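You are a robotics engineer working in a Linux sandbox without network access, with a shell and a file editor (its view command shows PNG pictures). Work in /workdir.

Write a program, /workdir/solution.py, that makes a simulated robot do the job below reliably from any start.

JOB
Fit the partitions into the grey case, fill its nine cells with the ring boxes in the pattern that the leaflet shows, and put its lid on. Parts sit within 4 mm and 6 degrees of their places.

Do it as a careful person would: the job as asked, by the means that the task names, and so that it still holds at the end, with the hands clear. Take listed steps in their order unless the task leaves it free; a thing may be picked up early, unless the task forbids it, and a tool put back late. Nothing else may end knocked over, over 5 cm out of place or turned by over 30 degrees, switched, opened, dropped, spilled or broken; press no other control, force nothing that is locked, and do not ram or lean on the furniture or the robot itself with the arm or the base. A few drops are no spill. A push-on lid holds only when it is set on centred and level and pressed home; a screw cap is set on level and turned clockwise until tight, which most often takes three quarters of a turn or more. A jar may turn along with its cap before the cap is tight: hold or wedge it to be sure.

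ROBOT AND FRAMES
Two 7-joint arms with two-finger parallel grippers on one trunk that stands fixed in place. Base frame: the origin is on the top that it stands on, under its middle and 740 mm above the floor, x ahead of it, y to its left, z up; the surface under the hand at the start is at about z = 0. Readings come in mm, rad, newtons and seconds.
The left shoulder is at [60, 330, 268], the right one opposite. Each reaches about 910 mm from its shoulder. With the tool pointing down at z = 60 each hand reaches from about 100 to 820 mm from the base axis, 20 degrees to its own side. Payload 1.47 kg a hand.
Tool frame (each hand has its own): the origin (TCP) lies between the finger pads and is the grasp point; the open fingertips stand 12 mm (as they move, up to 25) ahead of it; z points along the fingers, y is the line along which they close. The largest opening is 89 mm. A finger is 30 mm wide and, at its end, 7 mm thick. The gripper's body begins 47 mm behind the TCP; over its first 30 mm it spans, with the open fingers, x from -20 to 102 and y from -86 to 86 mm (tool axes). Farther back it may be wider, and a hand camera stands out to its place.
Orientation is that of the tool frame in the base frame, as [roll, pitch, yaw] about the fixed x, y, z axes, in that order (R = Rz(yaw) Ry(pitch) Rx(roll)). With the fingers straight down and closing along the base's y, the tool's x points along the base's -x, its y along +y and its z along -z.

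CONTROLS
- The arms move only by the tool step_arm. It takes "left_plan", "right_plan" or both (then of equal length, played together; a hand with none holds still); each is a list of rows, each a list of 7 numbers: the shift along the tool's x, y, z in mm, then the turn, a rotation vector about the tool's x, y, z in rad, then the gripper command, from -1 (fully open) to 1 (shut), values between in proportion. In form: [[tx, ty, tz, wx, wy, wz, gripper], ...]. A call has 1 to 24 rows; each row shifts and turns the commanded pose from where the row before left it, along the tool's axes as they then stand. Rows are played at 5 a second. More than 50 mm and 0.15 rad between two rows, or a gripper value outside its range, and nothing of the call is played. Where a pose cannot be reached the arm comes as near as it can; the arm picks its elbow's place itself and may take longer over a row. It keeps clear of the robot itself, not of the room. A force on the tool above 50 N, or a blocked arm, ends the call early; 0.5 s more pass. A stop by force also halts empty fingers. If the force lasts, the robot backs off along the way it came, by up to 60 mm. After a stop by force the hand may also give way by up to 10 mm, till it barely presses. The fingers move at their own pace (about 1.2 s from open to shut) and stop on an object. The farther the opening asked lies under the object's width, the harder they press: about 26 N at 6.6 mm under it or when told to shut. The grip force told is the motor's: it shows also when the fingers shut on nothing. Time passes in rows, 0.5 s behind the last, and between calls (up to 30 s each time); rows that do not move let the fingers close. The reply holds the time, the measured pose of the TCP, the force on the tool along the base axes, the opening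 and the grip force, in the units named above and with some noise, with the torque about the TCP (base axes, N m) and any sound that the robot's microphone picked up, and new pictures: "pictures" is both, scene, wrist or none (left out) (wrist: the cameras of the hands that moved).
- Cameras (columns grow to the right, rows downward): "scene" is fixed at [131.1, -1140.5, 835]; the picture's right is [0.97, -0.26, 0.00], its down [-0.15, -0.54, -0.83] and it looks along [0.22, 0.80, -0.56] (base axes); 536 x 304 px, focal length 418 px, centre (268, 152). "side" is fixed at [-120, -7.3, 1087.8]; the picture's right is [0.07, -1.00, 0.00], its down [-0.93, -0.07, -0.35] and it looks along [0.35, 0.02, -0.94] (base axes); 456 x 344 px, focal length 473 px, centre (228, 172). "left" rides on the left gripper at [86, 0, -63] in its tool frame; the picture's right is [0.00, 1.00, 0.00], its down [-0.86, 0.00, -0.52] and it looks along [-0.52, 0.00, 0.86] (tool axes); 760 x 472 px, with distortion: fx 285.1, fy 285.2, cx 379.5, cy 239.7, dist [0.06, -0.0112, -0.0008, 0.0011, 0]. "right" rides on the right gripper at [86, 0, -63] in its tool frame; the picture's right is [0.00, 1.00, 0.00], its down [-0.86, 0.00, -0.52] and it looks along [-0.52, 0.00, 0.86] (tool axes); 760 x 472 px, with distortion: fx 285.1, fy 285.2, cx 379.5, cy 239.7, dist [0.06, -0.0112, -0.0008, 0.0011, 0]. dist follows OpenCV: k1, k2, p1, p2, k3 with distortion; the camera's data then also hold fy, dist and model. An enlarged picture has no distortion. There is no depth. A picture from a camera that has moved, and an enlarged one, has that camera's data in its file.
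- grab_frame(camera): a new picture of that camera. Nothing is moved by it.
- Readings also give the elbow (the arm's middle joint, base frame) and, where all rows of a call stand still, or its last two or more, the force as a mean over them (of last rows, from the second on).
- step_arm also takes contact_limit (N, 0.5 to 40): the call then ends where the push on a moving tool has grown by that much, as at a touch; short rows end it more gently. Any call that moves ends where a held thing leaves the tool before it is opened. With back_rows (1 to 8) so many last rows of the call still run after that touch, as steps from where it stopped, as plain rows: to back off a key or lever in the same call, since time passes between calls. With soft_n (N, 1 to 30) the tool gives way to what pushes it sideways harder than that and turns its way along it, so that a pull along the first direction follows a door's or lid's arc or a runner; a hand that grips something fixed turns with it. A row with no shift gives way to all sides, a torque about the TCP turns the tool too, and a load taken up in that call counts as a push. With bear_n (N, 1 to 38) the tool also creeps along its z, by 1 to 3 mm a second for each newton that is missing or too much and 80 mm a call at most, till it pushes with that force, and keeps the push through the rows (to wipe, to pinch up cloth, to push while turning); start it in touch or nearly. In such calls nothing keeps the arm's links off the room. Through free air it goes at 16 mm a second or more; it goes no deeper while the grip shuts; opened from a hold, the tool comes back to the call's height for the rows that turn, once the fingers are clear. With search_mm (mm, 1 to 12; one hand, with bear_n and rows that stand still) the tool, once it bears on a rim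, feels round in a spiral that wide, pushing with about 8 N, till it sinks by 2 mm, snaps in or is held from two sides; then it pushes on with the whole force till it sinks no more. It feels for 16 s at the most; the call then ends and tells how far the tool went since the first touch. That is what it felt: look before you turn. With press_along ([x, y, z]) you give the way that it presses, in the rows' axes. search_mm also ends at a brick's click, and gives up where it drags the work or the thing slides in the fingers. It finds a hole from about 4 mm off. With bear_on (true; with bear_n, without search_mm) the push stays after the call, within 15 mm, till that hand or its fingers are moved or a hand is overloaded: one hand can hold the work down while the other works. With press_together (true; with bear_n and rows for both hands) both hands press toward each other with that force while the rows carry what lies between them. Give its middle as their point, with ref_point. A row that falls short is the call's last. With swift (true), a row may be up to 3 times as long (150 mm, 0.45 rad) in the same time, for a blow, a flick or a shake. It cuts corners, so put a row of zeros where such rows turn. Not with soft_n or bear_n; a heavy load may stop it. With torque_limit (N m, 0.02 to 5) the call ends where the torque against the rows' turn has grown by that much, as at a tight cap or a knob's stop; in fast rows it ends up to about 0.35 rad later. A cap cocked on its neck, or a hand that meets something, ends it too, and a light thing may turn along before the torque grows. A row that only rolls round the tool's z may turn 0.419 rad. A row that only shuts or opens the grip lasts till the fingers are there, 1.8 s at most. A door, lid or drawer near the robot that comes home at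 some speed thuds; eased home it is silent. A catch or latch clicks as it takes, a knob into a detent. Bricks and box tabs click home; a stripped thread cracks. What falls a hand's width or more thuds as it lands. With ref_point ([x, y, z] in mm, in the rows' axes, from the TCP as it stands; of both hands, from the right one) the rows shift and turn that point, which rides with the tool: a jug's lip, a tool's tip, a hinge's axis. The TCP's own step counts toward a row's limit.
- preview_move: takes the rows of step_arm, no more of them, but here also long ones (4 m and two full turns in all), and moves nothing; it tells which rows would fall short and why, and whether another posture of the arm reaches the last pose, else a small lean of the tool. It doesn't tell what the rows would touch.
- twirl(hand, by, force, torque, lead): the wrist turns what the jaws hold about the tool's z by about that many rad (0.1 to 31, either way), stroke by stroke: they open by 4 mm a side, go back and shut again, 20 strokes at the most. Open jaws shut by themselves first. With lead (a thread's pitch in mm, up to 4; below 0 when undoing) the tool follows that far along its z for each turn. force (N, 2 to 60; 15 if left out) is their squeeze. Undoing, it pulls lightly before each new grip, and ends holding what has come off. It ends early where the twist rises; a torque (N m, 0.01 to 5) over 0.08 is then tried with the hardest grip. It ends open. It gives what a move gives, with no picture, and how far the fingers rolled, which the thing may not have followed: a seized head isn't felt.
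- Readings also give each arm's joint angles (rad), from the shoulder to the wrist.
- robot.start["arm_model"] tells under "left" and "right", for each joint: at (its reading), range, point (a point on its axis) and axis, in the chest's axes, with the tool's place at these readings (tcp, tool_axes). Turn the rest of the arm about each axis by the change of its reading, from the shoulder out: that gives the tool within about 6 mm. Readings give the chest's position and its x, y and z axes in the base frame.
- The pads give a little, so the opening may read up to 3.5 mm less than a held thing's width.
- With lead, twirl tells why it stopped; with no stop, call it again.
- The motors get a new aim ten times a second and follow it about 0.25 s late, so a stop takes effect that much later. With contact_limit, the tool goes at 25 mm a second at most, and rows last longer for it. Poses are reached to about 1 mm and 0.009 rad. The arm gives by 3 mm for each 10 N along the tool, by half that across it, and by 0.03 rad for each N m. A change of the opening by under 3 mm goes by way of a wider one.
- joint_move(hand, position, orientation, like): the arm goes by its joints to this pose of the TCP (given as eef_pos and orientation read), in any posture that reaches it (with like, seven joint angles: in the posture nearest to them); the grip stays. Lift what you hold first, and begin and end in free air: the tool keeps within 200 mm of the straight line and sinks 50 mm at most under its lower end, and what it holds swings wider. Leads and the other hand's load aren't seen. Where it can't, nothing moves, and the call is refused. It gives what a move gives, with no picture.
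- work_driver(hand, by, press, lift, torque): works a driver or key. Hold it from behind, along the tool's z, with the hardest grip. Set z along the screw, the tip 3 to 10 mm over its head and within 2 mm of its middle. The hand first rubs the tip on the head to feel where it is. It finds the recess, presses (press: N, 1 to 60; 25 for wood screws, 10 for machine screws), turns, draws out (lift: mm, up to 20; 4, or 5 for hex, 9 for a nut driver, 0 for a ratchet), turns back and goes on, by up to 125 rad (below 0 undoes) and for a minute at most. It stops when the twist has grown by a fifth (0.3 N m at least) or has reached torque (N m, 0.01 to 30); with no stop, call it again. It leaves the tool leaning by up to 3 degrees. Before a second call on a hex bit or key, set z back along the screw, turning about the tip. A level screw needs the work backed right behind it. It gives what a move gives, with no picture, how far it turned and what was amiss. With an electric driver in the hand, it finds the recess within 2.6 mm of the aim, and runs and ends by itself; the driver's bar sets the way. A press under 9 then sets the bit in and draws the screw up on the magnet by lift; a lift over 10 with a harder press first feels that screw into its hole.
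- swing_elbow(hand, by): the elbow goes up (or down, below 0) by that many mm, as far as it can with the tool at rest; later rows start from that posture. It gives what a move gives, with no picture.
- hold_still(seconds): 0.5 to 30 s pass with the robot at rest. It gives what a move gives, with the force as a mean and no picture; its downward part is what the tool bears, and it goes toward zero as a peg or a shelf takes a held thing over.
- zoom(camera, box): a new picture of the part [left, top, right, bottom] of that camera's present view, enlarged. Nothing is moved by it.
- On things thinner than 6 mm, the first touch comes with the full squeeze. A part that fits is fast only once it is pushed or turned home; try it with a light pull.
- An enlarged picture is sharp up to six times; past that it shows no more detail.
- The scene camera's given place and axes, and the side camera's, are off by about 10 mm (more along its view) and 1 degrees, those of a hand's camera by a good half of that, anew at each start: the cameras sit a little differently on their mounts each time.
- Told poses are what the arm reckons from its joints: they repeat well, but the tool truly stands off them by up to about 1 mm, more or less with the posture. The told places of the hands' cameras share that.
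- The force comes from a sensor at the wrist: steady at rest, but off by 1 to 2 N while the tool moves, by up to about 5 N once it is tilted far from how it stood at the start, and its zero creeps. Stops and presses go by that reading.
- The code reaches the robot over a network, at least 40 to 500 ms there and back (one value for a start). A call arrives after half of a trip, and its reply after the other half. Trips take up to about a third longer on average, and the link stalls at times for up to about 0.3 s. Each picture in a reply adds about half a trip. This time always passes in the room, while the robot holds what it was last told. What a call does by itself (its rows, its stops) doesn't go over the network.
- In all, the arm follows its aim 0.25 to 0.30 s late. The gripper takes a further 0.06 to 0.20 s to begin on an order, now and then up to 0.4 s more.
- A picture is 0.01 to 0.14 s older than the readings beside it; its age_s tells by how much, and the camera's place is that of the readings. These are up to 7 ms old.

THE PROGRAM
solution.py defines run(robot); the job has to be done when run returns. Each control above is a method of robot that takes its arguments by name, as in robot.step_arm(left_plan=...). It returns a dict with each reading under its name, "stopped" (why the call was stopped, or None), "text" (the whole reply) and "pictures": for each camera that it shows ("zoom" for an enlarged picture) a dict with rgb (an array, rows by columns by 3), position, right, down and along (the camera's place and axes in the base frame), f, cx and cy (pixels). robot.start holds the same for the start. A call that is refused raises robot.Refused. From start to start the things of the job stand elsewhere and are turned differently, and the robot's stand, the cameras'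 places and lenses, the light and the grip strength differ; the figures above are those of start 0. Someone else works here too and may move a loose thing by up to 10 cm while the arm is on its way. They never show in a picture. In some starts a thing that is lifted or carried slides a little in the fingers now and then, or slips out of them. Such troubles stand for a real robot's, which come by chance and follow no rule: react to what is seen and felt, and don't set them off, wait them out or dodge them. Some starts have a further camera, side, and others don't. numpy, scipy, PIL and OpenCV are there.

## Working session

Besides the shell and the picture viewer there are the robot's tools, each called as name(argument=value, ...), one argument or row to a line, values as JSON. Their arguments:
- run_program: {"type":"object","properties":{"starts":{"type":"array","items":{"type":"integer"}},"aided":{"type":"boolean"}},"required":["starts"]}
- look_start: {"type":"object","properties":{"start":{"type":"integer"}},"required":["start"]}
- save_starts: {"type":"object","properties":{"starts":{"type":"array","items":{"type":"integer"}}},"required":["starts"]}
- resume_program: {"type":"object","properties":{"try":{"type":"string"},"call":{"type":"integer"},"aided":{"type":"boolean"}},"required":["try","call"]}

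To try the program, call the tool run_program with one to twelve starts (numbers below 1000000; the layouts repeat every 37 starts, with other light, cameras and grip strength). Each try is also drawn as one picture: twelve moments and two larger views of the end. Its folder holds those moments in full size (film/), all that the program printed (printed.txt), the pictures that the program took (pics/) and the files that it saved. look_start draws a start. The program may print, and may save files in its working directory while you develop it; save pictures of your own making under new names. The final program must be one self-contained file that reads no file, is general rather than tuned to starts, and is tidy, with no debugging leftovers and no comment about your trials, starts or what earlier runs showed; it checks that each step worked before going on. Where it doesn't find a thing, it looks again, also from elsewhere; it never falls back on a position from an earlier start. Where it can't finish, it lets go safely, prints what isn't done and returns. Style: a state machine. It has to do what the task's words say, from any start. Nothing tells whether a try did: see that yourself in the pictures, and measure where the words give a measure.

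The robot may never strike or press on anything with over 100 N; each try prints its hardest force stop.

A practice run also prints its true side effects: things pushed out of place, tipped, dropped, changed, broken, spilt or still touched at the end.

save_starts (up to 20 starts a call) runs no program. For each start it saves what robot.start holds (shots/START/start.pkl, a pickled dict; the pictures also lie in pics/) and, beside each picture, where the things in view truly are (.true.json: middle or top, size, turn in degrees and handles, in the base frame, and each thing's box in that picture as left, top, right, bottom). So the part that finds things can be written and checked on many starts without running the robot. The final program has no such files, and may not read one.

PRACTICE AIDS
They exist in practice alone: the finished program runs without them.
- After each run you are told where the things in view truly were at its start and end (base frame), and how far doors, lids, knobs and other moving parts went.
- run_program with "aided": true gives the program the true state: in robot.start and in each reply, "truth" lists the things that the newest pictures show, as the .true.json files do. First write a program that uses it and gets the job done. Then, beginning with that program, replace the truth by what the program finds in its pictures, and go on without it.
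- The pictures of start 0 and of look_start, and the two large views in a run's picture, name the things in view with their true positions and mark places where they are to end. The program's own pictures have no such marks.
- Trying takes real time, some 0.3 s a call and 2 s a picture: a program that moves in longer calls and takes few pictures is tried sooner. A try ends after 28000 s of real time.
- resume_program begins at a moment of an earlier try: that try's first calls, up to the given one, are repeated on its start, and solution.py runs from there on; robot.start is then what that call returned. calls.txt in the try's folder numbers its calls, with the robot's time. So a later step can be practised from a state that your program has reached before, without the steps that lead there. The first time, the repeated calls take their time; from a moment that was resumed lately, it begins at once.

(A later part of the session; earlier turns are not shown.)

```bash
cd /workdir && cat src/m_job.py
```

```text
# ---------------------------------------------------------------- the job

CLEARANCE = 9.0
BARRED = 12  # a pick that the robot's guard forbids counts as so many failures
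IN_HOLDER = np.array([3.0, 3.0, 1.5, 0.004, 0.004, 0.01])


class Job:
    """The state machine. Each state is a method that gives the next one; after a Trouble, recover takes over."""

    def __init__(self, robot):
        readings = dict(robot.start)
        self.robot = robot
        self.arms = [Arm(robot, name, readings) for name in ("right", "left")]  # the one in use comes first
        self.table = Table()
        self.survey = None
        self.room_views = []
        self.sighting = None  # a view, and the place in it of what may be a fallen part
        self.seat, self.transfer = None, None
        self.held = None  # the pose of the part in the hand, in the tool frame
        self.shunned = []
        self.troubles = 0

    def run(self):
        state = self.find_case
        while state is not None:
            try:
                state = state()
            except Exception as trouble:
                print(f"{state.__name__}: {trouble}")
                self.troubles += 1
                state = self.recover if self.troubles < 40 else self.finish
                if self.troubles > 43:
                    break
        left = [str(seat) for seat in self.table.seats if seat.part is None]
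        print("Not done: " + "; ".join(left) if left else "The case is packed and its lid is on.")

    # ------------------------------------------------------------ what the states use

    @property
    def arm(self):
        return self.arms[0]

    def use(self, arm):
        """Gets the other arm out of the way."""
        self.arms.sort(key=lambda other: other is not arm)
        self.park(self.arms[1])

    def park(self, arm):
        if np.abs(arm.joints - arm.parking).max() > 0.3:
            self.travel(arm, arm.parking)

    def travel(self, arm, joints):
        carried = self.transfer.part if len(arm.load) else None
        for retry in range(4):
            space = space_for(arm, self.arms[self.arm is arm], self.table, without=carried)
            way = space.route(arm.joints, joints, retry) or []
            try:
                for leg in [leg for a, b in zip([arm.joints] + way, way) for leg in arm.legs(a, b)]:
                    if not arm.joint_move(leg):
                        raise Trouble(f"the {arm.name} arm was stopped on its way")
                    if np.abs(arm.joints - leg).max() > 0.5:
                        break
            except self.robot.Refused:
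                continue
            if apart(arm.pose, arm.chain.tool(joints))[0] < 10:
                return
        raise NoWay(f"no way was found for the {arm.name} arm")

    def look(self, arm=None):
        arm = arm or self.arm
        return View(self.robot.grab_frame(camera=arm.name)["pictures"][arm.name], arm)

    def look_round(self, arm, point, height):
        """Views of the point from up to four sides."""
        views = []
        for yaw, aside, higher in ((0, -85, 25), (0, 85, 25), (math.pi / 2, 0, 0), (-math.pi / 2, 0, 0)):
            yaws = yaw + np.array([0, -0.35, 0.35])
            _, joints = viewpoint(arm, self.arms[self.arm is arm], self.table, point, height + higher, yaws, aside)
            if joints is not None:
                self.use(arm)
                with contextlib.suppress(NoWay):
                    self.travel(arm, joints)
                    views.append(self.look())
        return views

    def look_from_above(self, point, heights=(240, 170, 320), arms=None):
        """A view of the point by the arm that gets there more easily; None if neither does."""
        best = math.inf, None, None
        for (rank, height), (arm, other) in itertools.product(enumerate(heights), itertools.permutations(self.arms)):
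            extra = 1.5 * rank + 2 * (arm is not self.arm)
            if arm in (arms or self.calibrated) and best[0] > extra + 1:
                cost, joints = viewpoint(arm, other, self.table, point, height, ALL_ROUND)
                best = min(best, (cost + extra, arm, joints), key=lambda option: option[0])
        if best[1] is None:
            return None
        self.use(best[1])
        self.travel(*best[1:])
        return self.look()

    @property
    def calibrated(self):
        return [arm for arm in self.arms if arm.calibrated]

    def note_room(self, views):
        """Finds the walls and the leaflet; views of a calibrated camera count for more."""
        self.room_views += views
        doubt = [0 if view.arm.calibrated else 1 for view in self.room_views]
        self.table.reach = np.max([table_reach(view) - 20 * less for view, less in zip(self.room_views, doubt)], 0)
        feet = [(*find_leaflet(view, self.table.reach[0]), less) for view, less in zip(self.room_views, doubt)]
        self.table.leaflet = max(feet, key=lambda foot: foot[0] * (1 - 0.15 * foot[2]))[1]
        for arm in self.arms:
            arm.choose_parking(self.table.walls())

    def note_parts(self, view, kinds=tuple(HALF)):
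        self.survey.note(view)
        self.table.reach = np.maximum(self.table.reach, table_reach(view))
        found = parts_in(view, self.table, view.eye, min(520, 1.5 * view.eye[2]), kinds)
        self.table.note(found)
        return found

    def note_case(self, view, blocks=()):
        """Measures the case anew where enough of its rim shows; its holder leaves it little play."""
        tall = [block for part in self.table.parts if part.kind == "box" for block in part.blocks]
        fit = Fit([view], case_edges, view.arm.case, IN_HOLDER, (6, 3, 2), tall + list(blocks))
        if fit.quality(25) > 0.6:
            self.table.set_case(levelled(fit.pose @ pose(UP * CASE_RIM), 0))
        return fit.quality(25) > 0.6

    def measure(self, view, part):
        """The pose of a part that should stand where it was last seen, or None."""
        if part.kind == "box" and tilt_of(part.pose) > 0.15:
            place = fit_held_box(view, part.colour, part.pose, (2, 2, 2, 0.03, 0.03, 0.03))
            if place is not None:
                place[:3, 3] = place_on_level(view, place, max(place[2, 3], np.abs(place[2, :3]) @ part.half))
        elif part.kind == "box":
            found = [box for box in find_boxes(view, Sheet(part.pose[:3, 3] * (1, 1, 0), 35, 1.5), part.pose[2, 3])
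                     if box.colour == part.colour and apart(box.pose, part.pose)[0] < 25]
            if not found:
                return None
            place = resting(view, found[0].pose, part.half, part.half[2] + CASE_FLOOR * self.table.in_case(part.pose[:3, 3]))
        elif part.kind == "lid":
            place = fit_lid(view, part.pose, (5, 5, 5, 0.03, 0.03, 0.03))
            place = None if place is None else resting(view, place, part.half, part.half[2])
        else:
            place = fit_partition(view, part.kind, part.pose, (4, 3, 0, 0, 0, 0.02))
        return None if place is None else turned_like(place, part.pose)

    def measure_held(self, view):
        """The pose of the part in the hand: it can have slid along the pads and turned between them."""
        part, expected = self.transfer.part, view.tool @ self.held
        closing = np.abs(view.tool[:3, 1] @ expected[:3, :3]) > 0.7
        loose = np.r_[np.where(closing, 1.0, 4.0), np.where(closing, 0.06, 0.012)]
        if part.kind == "box":
            return fit_held_box(view, part.colour, expected, loose)
        if part.kind == "lid":
            return fit_lid(view, expected, loose)
        return fit_partition(view, part.kind, expected, (4, 1, 0, 0, 0, 0.015))

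    def plan(self, parts, goal):
        """The best transfer of one of the parts, or None."""
        best = None
        for part in parts:
            best = direct_transfer(self.arms, self.table, part, goal, self.shunned, best.cost if best else math.inf) or best
        for part in parts:
            if best is None and part.kind in NOTCH and tilt_of(part.pose) > 0.4:
                best = handed_transfer(self.arms, self.table, part, goal, self.shunned)
            if best is None and part.kind == "box" and tilt_of(part.pose) > 0.15:
                spots = self.survey.free_spots(goal[:3, 3])
                best = righting_transfer(self.arms, self.table, part, spots[self.seat.tries % 3:], self.shunned)
        return best

    @property
    def gripping(self):
        return abs(self.arm.width - self.transfer.grasp.width + 0.5) < min(4.0, 0.6 * self.transfer.grasp.width)

    def check_grip(self):
        if not self.gripping:
            raise Trouble(f"the {self.transfer.part} is not between the fingers")

    def lose(self, part):
        self.survey.suspect(part.pose[:3, 3])
        self.table.forget(part)
        for seat in self.table.seats:
            seat.searches *= not seat.takes(part)

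    def take_hold(self):
        self.held = self.transfer.grasp.squared(inverse(self.arm.pose) @ self.transfer.part.pose)
        self.arm.load = moved_balls(self.held, block_balls(self.transfer.part.half))

    def goal(self):
        """Where the part in the hand is to go, by the newest measure of the case."""
        return turned_like(self.table.case @ self.seat.local, self.transfer.goal)

    def tool_for(self, place):
        return place @ inverse(self.held)

    def lower(self, *places, limit):
        """Takes the held part through the poses and on till it is felt to stand; tells how high above the last it is."""
        self.arm.glide(*map(self.tool_for, places), self.tool_for(raised(places[-1], -12)), step=4, contact_limit=limit)
        self.check_grip()
        return (self.arm.pose @ self.held)[2, 3] - places[-1][2, 3]

    def let_go(self):
        arm, transfer = self.arm, self.transfer
        if self.held is not None:
            transfer.part.pose = arm.pose @ self.held
        self.held, arm.load = None, arm.load[:0]
        arm.grip(transfer.grasp.release)
        arm.glide(raised(arm.aim, 60), step=15)

    def in_place(self, seat, place):
        off = inverse(self.table.case @ seat.local) @ turned_like(place, self.table.case @ seat.local)
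        slack = 1 + 0.08 * min(seat.tries, 4)
        height, tilt = {"box": (3.0, 0.07), "lid": (3.0, 0.03)}.get(seat.kind, (5.5, 0.065))
        return (np.linalg.norm(off[:2, 3]) < 2.7 * slack and abs(off[2, 3]) < height * slack
                and abs(yaw_of(off)) < 0.075 * slack and tilt_of(off) < tilt * slack)

    # ------------------------------------------------------------ states: getting to know the table

    def find_case(self):
        views = [View(self.robot.start["pictures"][arm.name], arm) for arm in self.arms]
        self.note_room(views)
        fit = find_case(views, least=45)
        for x, y in ((330, 0), (330, 300), (330, -250), (330, 520), (520, 150), (150, 150)):
            if fit is None:
                view = self.look_from_above(np.array([x, y, 0.0]), (360, 420), self.arms)
                if view is not None:
                    self.note_room([view])
                    fit = find_case([view])
        if fit is None:
            print("The case was not found.")
            return self.finish
        self.table.set_case(fit.start)
        self.survey = Survey(self.table)
        return self.calibrate

    def calibrate(self):
        """Each camera looks at the case from several sides to learn how it truly sits on its hand."""
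        for arm in [arm for arm in self.arms if not arm.calibrated]:
            views = self.look_round(arm, self.table.case[:3, 3] + UP * CASE_RIM, 235)
            fits = [fit for fit in (find_case([view]) for view in views) if fit is not None]
            if len(fits) >= 3 - (self.troubles > 2):
                joint = calibrate(fits)
                arm.calibrated = joint.quality(150) > 0.7
                if arm.calibrated:
                    arm.case = joint.pose
                    self.table.set_case(joint.pose)
                    self.note_room(views[:2])
                    for view in views:
                        self.note_parts(view)
                else:
                    arm.mount_error = np.zeros(6)
        if not self.calibrated:
            raise Trouble("no camera got enough views of the case")
        return self.choose

    def search(self):
        self.seat.searches += 1
        view = self.look_from_above(self.survey.next_spot(self.seat))
        if view is None:
            return self.choose
        self.note_parts(view, ("box", "lid") if self.survey.disturbed else tuple(HALF))
        if self.survey.disturbed and self.seat.kind != "lid" and self.table.missing(self.seat):
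            self.sighting = view, spot_fallen(view, self.table, Part(self.seat.kind, None, self.seat.colour))
            return self.choose if self.sighting[1] is None else self.examine
        return self.choose

    def examine(self):
        """Looks at a fallen part from several sides to learn how it lies."""
        (view, rough), part = self.sighting, Part(self.seat.kind, None, self.seat.colour)
        views = [view] + self.look_round(view.arm, rough[:3, 3], 180)
        for view in views[1:]:
            self.note_parts(view, ("box",))
        if len(views) > 1 and self.table.missing(self.seat):
            part.pose = fit_fallen(views, self.table, part, rough)
            self.table.parts += [] if part.pose is None else [part]
        return self.choose

    # ------------------------------------------------------------ states: one part

    def choose(self):
        """Plans the next part in the leaflet's order; one that makes trouble waits for the others of its kind."""
        open_seats = [seat for seat in self.table.seats if seat.part is None]
        stage = [seat for seat in open_seats if seat.kind == open_seats[0].kind and seat.tries < 10 and seat.searches < 14]
        for self.seat in sorted(stage, key=lambda seat: seat.tries // 3):
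            self.transfer, goal = None, self.table.case @ self.seat.local
            loose = self.table.loose(self.seat)
            near = [part for part in loose if apart(part.pose, goal)[0] < 28]
            if near and self.in_place(self.seat, near[0].pose):
                self.seat.part = near[0]
                return self.choose
            if self.table.missing(self.seat) and self.seat.searches < 3:
                return self.search
            fallen = [part for part in loose if tilt_of(part.pose) > 0.15]
            self.transfer = self.plan(near, goal) if near else self.plan(fallen, goal) or self.plan(loose, goal)
            if self.transfer:
                return self.inspect if self.seat.kind == "lid" else self.pinch_up if self.transfer.onward else self.approach
            if self.seat.searches < 3:
                return self.search
        return self.search if stage else self.finish

    def inspect(self):
        """Before the lid goes on: are all nine boxes still in their places?"""
        self.use(self.transfer.arm)
        unchecked = [seat for seat in self.table.seats if seat.kind == "box"]
        for height in (170, 230):
            view = self.look_from_above(self.table.case[:3, 3] + UP * CASE_RIM, (height, 290), [self.arm]) if unchecked else None
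            if view is not None:
                self.note_case(view)
                for seat in list(unchecked):
                    place = self.measure(view, seat.part)
                    if place is not None:
                        unchecked.remove(seat)
                        seat.part.pose = place
                        seat.part = seat.part if self.in_place(seat, place) else None
        for seat in unchecked:
            self.lose(seat.part)
        return self.approach if all(seat.part for seat in self.table.seats if seat.kind != "lid") else self.choose

    def approach(self):
        """Goes over the part and makes sure of where it and its neighbours stand."""
        transfer, part = self.transfer, self.transfer.part
        self.use(transfer.arm)
        if abs(self.arm.opening - transfer.grasp.opening) > 0.5:
            self.arm.grip(transfer.grasp.opening)
        if failures(self.shunned, *transfer.attempt) < BARRED and not self.arm.may_reach(part.pose @ transfer.grasp.local):
            self.shunned += [transfer.attempt] * BARRED
            return self.choose
        self.travel(self.arm, transfer.over_part)
        view = self.look()
        place = self.measure(view, part)
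        if place is None:
            self.lose(part)
        self.note_parts(view, ("box", "lid") if place is None else ("box",))
        if place is None:
            raise Trouble(f"the {part} is not where it was")
        part.pose, part.seen_from = place, np.linalg.norm(place[:3, 3] - view.eye)
        distance, angle = apart(place, transfer.origin)
        pick, grasp = place @ transfer.grasp.local, transfer.grasp
        if distance > 10 or angle > 0.15 or finger_gap(pick, (grasp.opening, grasp.width), self.table.things(part)) < 0.5:
            raise Trouble(f"the {part} or its neighbour stands otherwise than was thought")
        return self.reach

    def reach(self):
        """Lowers the open fingers round the part, and looks whether one that stands free on the table is still there."""
        arm, part = self.arm, self.transfer.part
        pick = part.pose @ self.transfer.grasp.local
        if not arm.glide(withdrawn(pick, 40), pick, step=10, contact_limit=6):
            raise Trouble(f"the fingers did not get down to the {part}")
        if part.kind in NOTCH or self.table.in_case(part.pose[:3, 3]) or tilt_of(part.pose) > 0.15:
            return self.grasp
        view = self.look()
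        place = fit_held_box(view, part.colour, part.pose, (3, 3, 0, 0, 0, 0.05)) if part.kind == "box" else self.measure(view, part)
        if place is None and self.seat.tries < 2 or place is not None and not np.allclose(apart(place, part.pose), 0, atol=(3.5, 0.1)):
            raise Trouble(f"the {part} is no longer between the fingers")
        return self.grasp

    def grasp(self):
        arm, transfer = self.arm, self.transfer
        arm.grip(0)
        if not self.gripping:
            self.lose(transfer.part)
        self.check_grip()
        transfer.origin = transfer.part.pose
        self.take_hold()
        lifted = arm.glide(raised(arm.aim, 62), step=10, contact_limit=15)
        self.check_grip()
        if not lifted:
            raise Trouble(f"the {transfer.part} did not come up freely")
        return self.carry

    def carry(self):
        self.travel(self.arm, self.transfer.over_goal)
        self.check_grip()
        return self.hand_over if self.transfer.onward else self.set_aside if self.transfer.aside else self.line_up

    def line_up(self):
        """Holds the part just over its place and measures both in one picture, till they are in line."""
        part = self.transfer.part
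        height = {"box": 43, "lid": 25}.get(part.kind, CASE_RIM - CASE_FLOOR) + CLEARANCE
        for _ in range(3):
            hover = self.tool_for(raised(self.goal(), height))
            if not self.arm.glide(hover, step=10, contact_limit=6):
                raise Trouble(f"the {part} could not be brought over its place")
            view = self.look()
            place = self.measure_held(view)
            if place is not None:
                self.held = inverse(view.tool) @ place
            part.pose = view.tool @ self.held
            if part.kind != "lid":
                self.note_case(view, part.blocks)
            if np.allclose(apart(self.tool_for(raised(self.goal(), height)), hover), 0, atol=(5, 0.06)):
                break
        return {"box": self.set_box, "lid": self.set_lid}.get(part.kind, self.set_partition)

    def set_partition(self):
        """One end goes in first, well clear of its wall, and feels for that wall; then the other end clears its own."""
        half, goal, rim = self.transfer.part.half, self.goal(), CASE_RIM - CASE_FLOOR

        def entry(end, along, height, slope):
            return goal @ pose((end * along, 0, height - half[2]), rot((0, end * slope / half[0], 0))) @ pose(UP * half[2])

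        def crowding(end):
            joints = self.arm.chain.follow(self.arm.joints, self.tool_for(entry(end, 0, rim, 5)))
            return math.inf if joints is None else space_for(*self.arms, self.table).crowding(joints[None])[0]

        end = sorted((1, -1), key=crowding)[self.seat.tries % 2]
        way_in = entry(end, -2.5, rim + CLEARANCE, 5), entry(end, -2.5, rim + 2, 5)
        if not self.arm.glide(*map(self.tool_for, way_in), step=3, contact_limit=4):
            return self.try_again
        if self.arm.glide(self.tool_for(entry(end, 8, rim + 2, 5)), step=0.6, contact_limit=3.5):
            return self.try_again
        along = end * (inverse(goal) @ self.arm.pose @ self.held @ pose(-UP * half[2]))[0, 3] - 0.7
        gap = self.lower(entry(end, along, rim + 2, 5), entry(end, along, rim - 6, 0), entry(end, along, 0, 0), limit=8)
        return self.release if gap < rim - 6 else self.try_again

    def set_box(self):
        return self.release if self.lower(raised(self.goal(), 30), self.goal(), limit=5) < 6 else self.try_again

    def set_lid(self):
        return self.release if self.lower(raised(self.goal(), 18), self.goal(), limit=16) < 3 else self.try_again

    def try_again(self):
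        """The part stopped short of its place: up again, still held, for a new look."""
        self.seat.tries += 1
        if self.seat.tries % 4 == 0:
            raise Trouble(f"the {self.transfer.part} does not go into its place")
        self.arm.glide(raised(self.arm.aim, 20), step=10)
        return self.line_up

    def release(self):
        self.let_go()
        return self.verify

    def verify(self):
        """Looks whether the part sits in its place; if not, it is taken up again from where it is."""
        part, goal = self.transfer.part, self.goal()
        part.pose = goal
        if part.kind in ("long", "short"):
            aside = (self.table.case[:3, 3] - goal[:3, 3]) * (1, 1, 0)
            self.arm.glide(shifted(self.arm.aim, 60 * aside / np.linalg.norm(aside)), step=20)
        view = self.look()
        if part.kind != "lid":
            self.note_case(view)
        place = self.measure(view, part) if part.kind in ("box", "lid") else fit_seated_partition(view, part.kind, self.goal())
        if place is None:
            self.lose(part)
            raise Trouble(f"the {part} is not to be seen in its place")
        part.pose = place
        if not self.in_place(self.seat, place):
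            raise Trouble(f"the {part} does not sit right")
        self.seat.part = part
        return self.choose

    # ------------------------------------------------------------ states: a toppled box, a partition that lies flat

    def set_aside(self):
        """Lets the box down onto one edge; where it has settled is then looked at anew."""
        if self.lower(raised(self.transfer.goal, 25), self.transfer.goal, limit=4) > 10:
            raise Trouble(f"something is in the way of the {self.transfer.part}")
        self.let_go()
        self.lose(self.transfer.part)
        return self.choose

    def pinch_up(self):
        """Feels down beside both long edges to what the partition lies on."""
        arm, transfer = self.transfer.arm, self.transfer
        self.use(arm)
        arm.grip(transfer.grasp.opening)
        self.travel(arm, transfer.over_part)
        pick = transfer.part.pose @ transfer.grasp.local
        if arm.glide(raised(pick, 40), raised(pick, 22), step=10, contact_limit=5):
            arm.glide(raised(pick, -6), step=1.5, contact_limit=3)
        if arm.pose[2, 3] > pick[2, 3] + 2.5:
            raise Trouble(f"the fingers did not get down beside the {transfer.part}")
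        return self.grasp

    def hand_over(self):
        (giver, taker), part, onward = self.arms, self.transfer.part, self.transfer.onward
        part.pose = giver.pose @ self.held
        taker.grip(30)
        self.travel(taker, onward.over_part)
        place = fit_partition(self.look(taker), part.kind, part.pose, (0, 5, 0, 0, 0, 0.06))
        part.pose = part.pose if place is None else place
        pick = part.pose @ onward.grasp.local
        if taker.glide(raised(pick, 40), pick, step=10, contact_limit=6):
            taker.grip(0)
        if not 1.2 < taker.width < 8:
            taker.grip(30)
            taker.glide(raised(taker.aim, HOVER), step=15)
            self.park(taker)
            raise Trouble(f"the {taker.name} hand did not get hold of the {part}")
        giver.grip(40)
        giver.load = giver.load[:0]
        onward.origin, onward.over_part = onward.goal, onward.over_goal
        self.arms.reverse()
        self.transfer = onward
        self.take_hold()
        giver.glide(giver.aim @ pose((0, 0, -60)), step=15)
        self.park(giver)
        self.check_grip()
        return self.carry

    # ------------------------------------------------------------ states: trouble, and the end

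    def recover(self):
        """Frees the hand: a part that is still held goes back to where it was taken from, a lost one is looked for."""
        if not self.calibrated:
            return self.calibrate if self.survey else self.find_case
        arm, transfer = self.arm, self.transfer
        if transfer is not None:
            self.seat.tries += 1
            self.shunned.append(transfer.attempt)
        if self.held is not None and arm.width < 0.4 * transfer.grasp.width:
            for point in line_points(transfer.origin[:3, 3], arm.pose[:3, 3], 80):
                self.survey.suspect(point)
            transfer.part.pose = transfer.origin
            self.lose(transfer.part)
            self.held, arm.load = None, arm.load[:0]
        if self.held is not None:
            self.put_back()
        elif arm.pose[2, 3] < 100:
            if transfer is not None and arm.opening < transfer.grasp.width:
                arm.grip(transfer.grasp.opening)
            arm.glide(raised(arm.aim, 125 - arm.pose[2, 3]), step=15)
        return self.choose

    def put_back(self):
        arm, transfer = self.arm, self.transfer
        if np.linalg.norm((arm.pose @ self.held - transfer.origin)[:2, 3]) > 15:
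            arm.glide(raised(arm.aim, max(5, 115 - arm.pose[2, 3])), step=10)
            self.travel(arm, transfer.over_part)
        self.lower(raised(transfer.origin, min(40, (arm.pose @ self.held - transfer.origin)[2, 3])), transfer.origin, limit=5)
        self.let_go()

    def finish(self):
        if self.held is not None:
            if self.troubles > 41:
                self.lower(levelled(self.arm.pose @ self.held, self.transfer.part.half[2]), limit=5)
                self.let_go()
            else:
                self.put_back()
        for arm in self.arms:
            self.park(arm)
        return None


def run(robot):
    Job(robot).run()
```

```bash
cd /workdir && cat src/e_parts.py src/f_plan.py src/l_survey.py
```

```text
# ---------------------------------------------------------------- the parts and their places

# The case's frame lies on the table under its middle; x points away from the robot, y along the long side.
CASE_HALF = np.array([85.5, 103.5])
CASE_RIM, CASE_WALL, CASE_FLOOR = 26.0, 3.0, 3.0
SLOT_X, SLOT_Y = 28.0, 34.0
HOLDER_HALF, HOLDER_TOP = np.array([96.5, 114.5]), 12.0
RACK_BED = 6.0
# A part's frame lies at its middle, with x along its length and z up. The lid is measured without its bow.
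HALF = {"long": np.array([99.5, 1.5, 11.0]), "short": np.array([81.5, 1.5, 11.0]),
        "box": np.array([27.0, 20.0, 20.0]), "lid": np.array([107.0, 89.0, 14.0])}
BOW_HALF, KNOT_WIDTH = np.array([34.0, 12.0, 10.0]), 22.0
LID_SEAT = 31.0
LEAFLET_HALF_WIDTH, LEAFLET_LENGTH, LEAFLET_TOP, LEAFLET_LEAN = 210.0, 308.0, 268.0, math.radians(30)
# How far toward the camera's end a partition may be held, and the cost; from 20 on that end of a long one is well in view.
OFF_CENTRE = {"long": {20: 0, 35: 1.2, 55: 2.9, 0: 3, -30: 4.5, -55: 6}, "short": {3: 0, 53: 3, -53: 6}}
NOTCH = {"long": (SLOT_Y, 1), "short": (SLOT_X, -1)}  # how far from the middle, and whether it opens up or down
# The leaflet's view from above: the far row first, each row from left to right.
PATTERN = (("blue", "green", "red"), ("cream", "yellow", "cream"), ("red", "green", "blue"))


class Part:
    def __init__(self, kind, place, colour=None):
        self.kind, self.pose, self.colour = kind, place, colour
        self.half = HALF[kind]
        self.seen_from = 0.0

    def __str__(self):
        return {"box": f"{self.colour} ring box", "lid": "lid"}.get(self.kind, f"{self.kind} partition")

    def overlaps(self, other):
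        """Whether two sightings are too near each other to be of two parts."""
        alike = self.kind == other.kind or {self.kind, other.kind} == {"long", "short"}
        return alike and bool((np.abs(apply(inverse(self.pose), other.pose[:3, 3])) < self.half + 11).all())

    @property
    def blocks(self):
        blocks = [(self.pose, self.half)]
        if self.kind == "lid":
            blocks.append((self.pose @ pose(UP * (self.half[2] + BOW_HALF[2])), BOW_HALF))
        return blocks


class Seat:
    """Where one part belongs, in the case's frame."""

    def __init__(self, kind, x, y, z, yaw, colour=None):
        self.kind, self.colour, self.local = kind, colour, flat_pose(x, y, z, yaw)
        self.part = None
        self.tries = self.searches = 0

    def __str__(self):
        return f"{Part(self.kind, None, self.colour)} at ({self.local[0, 3]:.0f}, {self.local[1, 3]:.0f}) in the case"

    def takes(self, part):
        return (part.kind, part.colour) == (self.kind, self.colour)


def seats_in_order():
    """The leaflet's steps: long partitions, short partitions, the three rows, the lid."""
    across, level = math.pi / 2, CASE_FLOOR + HALF["long"][2]
    seats = [Seat("long", x, 0, level, across) for x in (SLOT_X, -SLOT_X)]
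    seats += [Seat("short", 0, y, level, 0) for y in (SLOT_Y, -SLOT_Y)]
    for row, colours in enumerate(PATTERN):
        seats += [Seat("box", 2 * SLOT_X * (1 - row), 2 * SLOT_Y * (1 - column), CASE_FLOOR + HALF["box"][2],
                       across, colour) for column, colour in enumerate(colours)]
    return seats + [Seat("lid", 0, 0, LID_SEAT, across)]


class Grasp:
    """A way to hold a part: the TCP's pose in the part's frame, and the openings round it."""

    def __init__(self, local, width, play, cost):
        self.local, self.width, self.cost = local, width, cost
        self.opening, self.release = width + 2 * play, width + (5 if width > 30 else min(play, 7))

    def squared(self, held):
        """A part's pose in the tool frame once the shut fingers have centred it and turned it square to them."""
        meant = inverse(self.local)
        return pose(held[:3, 3] * (1, 0, 1), rot(rotvec(held[:3, :3] @ meant[:3, :3].T) * (0, 1, 0)) @ meant[:3, :3])


def pinch(yaw, lean, along, lowest, width):
    """The TCP's pose with the fingertips' lower corner at the height lowest and their middle near along."""
    turn = tool_down(yaw, lean)
    tip = turn[:, 0] * along * (1, 1, 0) + UP * (lowest + 15 * abs(math.sin(lean)))
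    return pose(tip - turn[:, 2] * (tip_reach(width) - 6) + UP * 6 * math.cos(lean), turn)


def grasps_for(part):
    """Upright grasps first; the tool leans only about the line along which the fingers close."""
    found = []
    leans = [math.radians(degrees) for degrees in (0, -14, 14, -26, 26, -36, 36)]
    for yaw, lean in itertools.product((0, math.pi), leans):
        if part.kind == "box":
            for turn, width, cost in ((0, 2 * part.half[1], 0), (math.pi / 2, 2 * part.half[0], 1.0)):
                for depth, play, worse in ((14.5, 8, 0), (14.5, 4, 1.5), (6.2, 4, 2.5)):
                    found.append(Grasp(pinch(yaw + turn, lean, 0, part.half[2] - depth, width), width, play,
                                       cost + worse + 5 * abs(lean)))
        elif part.kind == "lid":
            found.append(Grasp(pinch(yaw, lean, 0, part.half[2] + 2.5, KNOT_WIDTH), KNOT_WIDTH, 9, 8 * abs(lean)))
        else:
            for along, worse in OFF_CENTRE[part.kind].items():
                found.append(Grasp(pinch(yaw, lean, along, -3 if abs(along) < 25 else -1, 3), 3, 5.5, worse + 6 * abs(lean)))
    return found


def side_grasps(part):
    """Ways to take a toppled box: as if the side that is uppermost were its top."""
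    quarters = [pose(matrix=rot(axis * count * math.pi / 2)) for axis in np.eye(3)[:2] for count in range(4)]
    turn = max(quarters, key=lambda turn: (part.pose @ turn)[2, 2])
    twin = Part("box", part.pose @ turn)
    twin.half = np.abs(part.half @ turn[:3, :3])
    grasps = grasps_for(twin)
    for grasp in grasps:
        grasp.local = turn @ grasp.local
    return grasps


def edge_pinches(part):
    """Ways to pinch a partition that lies flat by its long edges, near one end, with the fingertips at its underside."""
    found, width = [], 2 * part.half[2]
    for end, yaw, (inset, play, cost) in itertools.product((1, -1), (0, math.pi), ((14, 5, 0), (3, 5, 1.5), (30, 5, 2), (8, 2.5, 3))):
        x, y, z = apply(part.pose, (end * (part.half[0] - inset), 0, 0))
        underside = max(0.0, z - np.abs(part.pose[2, 1:3]) @ part.half[1:])
        pick = flat_pose(x, y, 0, yaw_of(part.pose)) @ pinch(yaw, 0, 0, underside + 1, width)
        found.append(Grasp(inverse(part.pose) @ pick, width, play, cost))
    return found


def tray_blocks(place, half, wall, top):
    return [(place @ pose((x, y, 0)), np.array([half_x, half_y, top]))
            for x, y, half_x, half_y in frame_patch(*(half - wall), wall)]


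def frame_patch(half_x, half_y, width):
    """The four rectangles (x, y, half x, half y) of a band that lies round a rectangle."""
    return [(side * (half_x + width / 2), 0, width / 2, half_y + width) for side in (1, -1)] + [
        (0, side * (half_y + width / 2), half_x, width / 2) for side in (1, -1)]


class Table:
    """What is known of the things on the table."""

    def __init__(self):
        self.case = None
        self.leaflet = None
        self.reach = np.full(2, -math.inf)
        self.fence = math.inf
        self.parts = []
        self.seats = seats_in_order()

    def walls(self):
        """Blocks for all that lies ahead of and to the left of the table top that has been seen, and behind the robot."""
        far, left = np.maximum(self.reach, (450, 440))
        return [(pose((0, left + 500, 0)), np.array([3000, 500, 3000]))] + [
            (pose((x, 0, 0)), np.array([500, 3000, 3000])) for x in (far + 500, -800)]

    def leaflet_blocks(self):
        slab = np.array([85, LEAFLET_HALF_WIDTH, LEAFLET_LENGTH / 2])
        return [] if self.leaflet is None else [(self.leaflet @ pose(matrix=rot((0, LEAFLET_LEAN, 0))) @ pose(slab * (1, 0, 1)), slab)]

    def stands(self):
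        """Blocks for the leaflet, and for whatever may stand in the neighbouring workplace beyond the fence."""
        if self.case is None:
            return self.leaflet_blocks()
        return self.leaflet_blocks() + [(pose((self.case[0, 3] + 610, self.fence - 500, 0)), np.array([500, 500, LEAFLET_TOP]))]

    def things(self, without=None):
        """Blocks for the table top and the low things on it."""
        blocks = [(pose(-UP * 100), np.array([3000, 3000, 100]))]
        if self.case is not None:
            blocks += tray_blocks(self.case, CASE_HALF, CASE_WALL, CASE_RIM) + [(self.case, np.r_[CASE_HALF, CASE_FLOOR])]
            blocks += tray_blocks(self.case, HOLDER_HALF, 10.0, HOLDER_TOP)
        return blocks + [block for part in self.parts if part is not without for block in part.blocks]

    def set_case(self, place):
        """The parts that sit in the case go with it."""
        if self.case is not None:
            place = turned_like(place, self.case)
            for seat in self.seats:
                if seat.part:
                    seat.part.pose = place @ inverse(self.case) @ seat.part.pose
        self.case = place
        self.fence = min(self.fence, place[1, 3] - 400)

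    def in_case(self, point):
        return bool((np.abs(apply(inverse(self.case), point)[:2]) < CASE_HALF).all())

    def seat_of(self, part):
        return next((seat for seat in self.seats if seat.part is part), None)

    def loose(self, seat):
        """The known parts that would suit the seat and have none yet."""
        return [part for part in self.parts if seat.takes(part) and not self.seat_of(part)]

    def missing(self, seat):
        return sum(map(seat.takes, self.parts)) < sum(map(seat.takes, self.seats))

    def forget(self, part):
        if self.seat_of(part):
            self.seat_of(part).part = None
        self.parts = [other for other in self.parts if other is not part]

    def note(self, found):
        """Takes in parts that were just seen; each takes the place of what was thought to stand there."""
        for new in found:
            rivals = [old for old in self.parts if old.overlaps(new)]
            if any(new.seen_from > max(old.seen_from + 60, 260) for old in rivals):
                continue
            old = next((old for old in rivals if str(old) == str(new)), None)
            for other in rivals:
                if other is not old:
                    self.forget(other)
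            if old is None:
                self.parts.append(new)
                self.fence = min(self.fence, new.pose[1, 3] - np.abs(new.pose[1, :3]) @ new.half - 30)
            elif not self.seat_of(old) or apart(old.pose, new.pose)[0] > 6:
                old.pose, old.seen_from = turned_like(new.pose, old.pose), new.seen_from
                if self.seat_of(old):
                    self.seat_of(old).part = None


# ---------------------------------------------------------------- planning a transfer

HOVER, OVER_GOAL = 75.0, 52.0
ALL_ROUND = np.radians(np.arange(0, 360, 45))
MEETING = 330.0, 0.0, 170.0  # where one hand offers a part to the other
TIPPED = 0.48  # a box that is let go on an edge at this tilt settles on the side below


def space_for(arm, other, table, opening=None, without=None, other_joints=None):
    other_joints = other.joints if other_joints is None else other_joints
    balls = np.vstack([part[0] for part in all_balls(other.chain, other_joints, hull_balls(other.width))])
    return Space(arm.chain, arm.width if opening is None else opening, arm.load,
                 table.walls(), table.stands(), table.things(without), balls)


def shaft(space, low, height, near=None):
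    """A posture at that height over a pose from which the tool can go straight down to it, as (cost, joints)."""
    best = math.inf, None
    for cost, joints in space.best_postures(low, near):
        way = [joints if cost < best[0] else None]
        for fraction in (0.33, 0.67, 1.0):
            if way[-1] is not None:
                way.append(space.chain.follow(way[-1], raised(low, height * fraction)))
        if way[-1] is not None:
            crowding = space.crowding(np.array(way))
            best = min(best, (cost + crowding.max() - crowding[0], way[-1]), key=lambda option: option[0])
    return best


def finger_gap(tool_pose, openings, blocks):
    """Least gap between the tool and the blocks on its way straight down to a pose."""
    balls = np.vstack([tool_balls(opening) for opening in openings])
    return block_gap(np.array([moved_balls(raised(tool_pose, height), balls) for height in (0, 10, 20, 35, 60)]), blocks).min()


def stand_cost(table, tool_pose, opening):
    gap = finger_gap(tool_pose, (opening,), table.stands())
    return max(0.0, 30 - gap) / 10 if gap > 6 else math.inf


class Transfer:
    """One arm takes one part, with one grasp, to one pose."""

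    def __init__(self, cost, arm, part, grasp, goal, over_part, over_goal):
        self.cost, self.arm, self.part, self.grasp, self.goal = cost, arm, part, grasp, goal
        self.over_part, self.over_goal = over_part, over_goal
        self.origin = part.pose
        self.onward = None  # the other arm's transfer, if that takes the part over
        self.aside = False  # whether the goal is only a free spot on the table

    @property
    def attempt(self):
        return self.arm, self.origin @ self.grasp.local, self.grasp.opening


def failures(shunned, arm, pick, opening):
    """How often that arm has failed with much the same pick."""
    return sum(who is arm and wide == opening and np.allclose(apart(where, pick), 0, atol=(6, 0.15))
               for who, where, wide in shunned)


def best_transfer(hands, table, part, grasps, goals, shunned, limit=math.inf):
    """The best way to bring the part to one of the poses, or None; picks that keep going wrong cost more.

    Each of the hands is (cost, arm, the other arm, its joints during the pick); after the pick the other arm is parked."""
    best, around = None, table.things(without=part)
    for grasp in sorted(grasps, key=lambda grasp: grasp.cost):
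        if grasp.cost + 1.5 > limit:
            break
        pick = part.pose @ grasp.local
        gap = finger_gap(pick, (grasp.opening, grasp.width), around)
        base = grasp.cost + max(0.0, 4 - gap) / 3 + stand_cost(table, pick, grasp.opening)
        if gap < 0.8 or abs(pick[2, 1]) > 0.7 or base + 1.5 > limit:
            continue
        drops = [(goal, goal @ grasp.local) for goal in goals if finger_gap(goal @ grasp.local, (grasp.width,), around) > 0.5]
        for swap, arm, other, other_joints in hands:
            extra = swap + 2 * max(0, failures(shunned, arm, pick, grasp.opening) - 1)
            if not drops or base + extra + 1.5 > limit:
                continue
            start_cost, start = shaft(space_for(arm, other, table, grasp.opening, part, other_joints), pick, HOVER)
            space = space_for(arm, other, table, grasp.opening, part, other.parking)
            for goal, drop in drops:
                cost = base + extra + start_cost + stand_cost(table, drop, grasp.release)
                if cost + 0.7 < limit:
                    end_cost, end = shaft(space, drop, OVER_GOAL, start)
                    if cost + end_cost < limit:
                        limit = cost + end_cost
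                        best = Transfer(limit, arm, part, grasp, goal, start, end)
    return best


def single_hands(arms):
    """Either arm alone; the first is preferred."""
    return [(swap, arm, other, other.parking)
            for swap, (arm, other) in zip((0.0, 0.8), itertools.permutations(arms)) if arm.calibrated]


def direct_transfer(arms, table, part, goal, shunned, limit):
    return best_transfer(single_hands(arms), table, part, grasps_for(part), both_ways(goal), shunned, limit)


def righting_transfer(arms, table, part, spots, shunned):
    """For a toppled box: to one of the free spots, turned by one side toward upright."""
    angle, best = TIPPED + math.pi / 2 * (tilt_of(part.pose) > 0.75 * math.pi), None
    for spot, axis in itertools.product(spots, np.eye(3)[:2]):
        grasps = [grasp for grasp in side_grasps(part) if abs(grasp.local[:3, 1] @ axis) > 0.9]
        tipped = [rot(UP * yaw) @ rot(axis * angle * side) for yaw in ALL_ROUND for side in (1, -1)]
        goals = [pose(spot + UP * (np.abs(turn[2]) @ part.half), turn) for turn in tipped]
        best = best_transfer(single_hands(arms), table, part, grasps, goals, shunned, best.cost if best else math.inf) or best
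    if best:
        best.aside = True
    return best


def handed_transfer(arms, table, part, goal, shunned):
    """For a partition that lies flat: one hand pinches it and holds it upright in the air, the other takes it from there."""
    pinches, cleared, best = edge_pinches(part), copy.copy(table), None
    cleared.parts = [other for other in table.parts if other is not part]
    for grasp in pinches:
        grasp.cost += 4 * sum(apart(where, part.pose @ grasp.local)[0] < 8 for _, where, _ in shunned)
    for (giver, taker), yaw in itertools.product(itertools.permutations(arms), (0, -0.7, 0.7)):
        limit, across = best.cost if best else math.inf, taker.chain.shoulder - giver.chain.shoulder
        meeting = max(both_ways(flat_pose(*MEETING, yaw)), key=lambda place: (place @ pinches[0].local)[:3, 2] @ across)
        first = best_transfer([(0, giver, taker, taker.parking)], table, part, pinches, [meeting], [], limit - 2)
        if first and taker.calibrated:
            offered = Part(part.kind, raised(first.goal, OVER_GOAL))
            first.onward = best_transfer([(first.cost, taker, giver, first.over_goal)], cleared, offered,
                                         grasps_for(offered), both_ways(goal), [], limit)
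            if first.onward:
                best, first.cost, first.onward.part = first, first.onward.cost, part
    return best


def both_ways(goal):
    return [goal, goal @ flat_pose(0, 0, 0, math.pi)]


def viewpoint(arm, other, table, point, height, yaws, aside=0.0):
    """A posture from which the camera has the point in the part of its picture that the fingers leave free.

    Gives (cost, joints); the tool leans only if the arm would be cramped otherwise."""
    space = space_for(arm, other, table, other_joints=other.parking)
    best = math.inf, None
    for lean, yaw in itertools.product((0.0, 0.3, -0.25, 0.55), yaws):
        turn = tool_down(yaw, lean)
        sight = turn @ (-0.35, 0, 1)
        eye = point + sight * (height + 63 - point[2]) / sight[2] + turn[:, 1] * aside
        target = pose(eye - turn @ arm.mount[:3, 3], turn)
        if (best[0] > 7 * abs(lean) + 1 and not hidden(eye, point[None], table.leaflet_blocks())[0]
                and block_gap(moved_balls(target, tool_balls(arm.width)), table.things() + table.stands()) > 30):
            for cost, joints in space.best_postures(target, arm.joints, 1):
                best = min(best, (cost + 7 * abs(lean), joints), key=lambda option: option[0])
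    return best


# ---------------------------------------------------------------- looking over the table

def resting(view, place, half, level):
    """The pose of a part whose top was measured, put right by knowing that it stands level at that height."""
    if abs(place[2, 3] - level) > 4 + np.linalg.norm(place[:3, 3] - view.eye) / 50 or tilt_of(place) > 0.07:
        return place
    return levelled(pose(place_on_level(view, place @ pose(UP * half[2]), level + half[2]), place[:3, :3]), level)


def partition_level(view, table, place):
    """How high a partition's middle is: it stands in the case, in the wooden rack or on the table."""
    if table.in_case(place[:3, 3]):
        return CASE_FLOOR + HALF["long"][2]
    beside = apply(levelled(place, RACK_BED), [[(x, y, 0) for x in range(-60, 61, 10)] for y in (-14, -7, 7, 14)])
    colours, clear = view.sample(beside)
    return HALF["long"][2] + RACK_BED * bool((share(colours, "wood") * clear).mean(1).max() > 0.4)


def parts_in(view, table, centre, half, kinds):
    """The parts of those kinds that stand within a square on the table."""
    centre, found = centre * (1, 1, 0), []
    if "box" in kinds:
        found += find_boxes(view, Sheet(centre, half, 1.5), HALF["box"][2])
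    if "lid" in kinds:
        found += find_lid(view, Sheet(centre, half + 100, 4.0), HALF["lid"][2])
    for part in found:
        part.pose = resting(view, part.pose, part.half, part.half[2] + CASE_FLOOR * table.in_case(part.pose[:3, 3]))
    if "long" in kinds or "short" in kinds:
        for part in find_partitions(view, Sheet(centre, half + 100, 1.5), RACK_BED + HALF["long"][2]):
            level = partition_level(view, table, part.pose)
            part.pose = levelled(pose(place_on_level(view, raised(part.pose, part.half[2]), level + part.half[2]),
                                      part.pose[:3, :3]), level)
            found += [] if table.in_case(part.pose[:3, 3]) else [part]
    for part in found:
        part.seen_from = np.linalg.norm(part.pose[:3, 3] - view.eye)
    return [part for part in found if not hidden(view.eye, raised(part.pose, part.half[2])[None, :3, 3], table.leaflet_blocks())[0]]


class Survey:
    """Keeps track of where on the table a missing part could still be."""

    def __init__(self, table):
        self.table = table
        self.sheet = Sheet((400, table.case[1, 3] + 60, 20), (400, 540), 10.0)
        self.unseen = np.ones(self.sheet.points.shape[:2])
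        self.promise = np.ones_like(self.unseen)
        self.coarseness = np.full_like(self.unseen, 1000.0)
        self.colours = np.zeros(self.sheet.points.shape, np.float32)
        self.disturbed = False

    def near(self, point, radius):
        return np.linalg.norm((self.sheet.points - point)[..., :2], axis=2) < radius

    def note(self, view):
        points = self.sheet.points
        colours, clear = view.sample(points)
        clear &= ~hidden(view.eye, points.reshape(-1, 3), self.table.leaflet_blocks()).reshape(clear.shape)
        coarseness = np.linalg.norm(points - view.eye, axis=2) / np.maximum(view.steepness(points), 0.1)
        better = clear & (coarseness < self.coarseness)
        self.coarseness[better], self.colours[better] = coarseness[better], colours[better]
        self.unseen[clear & (coarseness < 700)] = 0

    def suspect(self, point):
        """Something was lost or moved near this point."""
        near, self.disturbed = self.near(point, 130), True
        self.unseen[near], self.promise[near], self.coarseness[near] = 6, 1, 1000
        self.unseen[self.near(point, 60)] = 30

    def gaps(self, things=()):
        """How far each cell is from the things, the walls and the stands."""
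        cells = np.concatenate([self.sheet.points * (1, 1, 0), np.zeros(self.unseen.shape + (1,))], 2)[:, :, None]
        return block_gap(cells, [*things, *self.table.walls(), *self.table.stands()])

    def free_spots(self, point):
        """Places on the table with room round them, the ones near the point first."""
        bare = cv2.medianBlur((bare_table(self.colours) * (self.coarseness < 700)).astype(np.uint8), 5)
        room = np.minimum(cv2.distanceTransform(bare, cv2.DIST_L2, 3) * self.sheet.step, self.gaps(self.table.things()[1:]))
        score = (np.minimum(room, 100) + 100 - 0.1 * np.linalg.norm(self.sheet.points - point, axis=2)) * (room > 55)
        return [self.sheet.points[cell] * (1, 1, 0) for cell in self.sheet.peaks(score, 0, 120)[:6]]

    def next_spot(self, seat):
        """The most promising spot: one with the part's colour that no known thing explains, or one not seen yet."""
        materials = {"box": (seat.colour,), "lid": ("red",)}.get(seat.kind, ("card", "wood"))
        hint = 25 * share(self.colours, *materials) + 1 - bare_table(self.colours)
        worth = self.unseen + hint * (self.coarseness < 1000) * (self.gaps(self.table.things()[1:]) > 25)
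        worth *= self.promise * (self.gaps() > 15)
        spot = self.sheet.points[np.unravel_index(cv2.GaussianBlur(worth, (0, 0), 5).argmax(), worth.shape)]
        self.promise[self.near(spot, 110)] *= 0.03
        return spot
```

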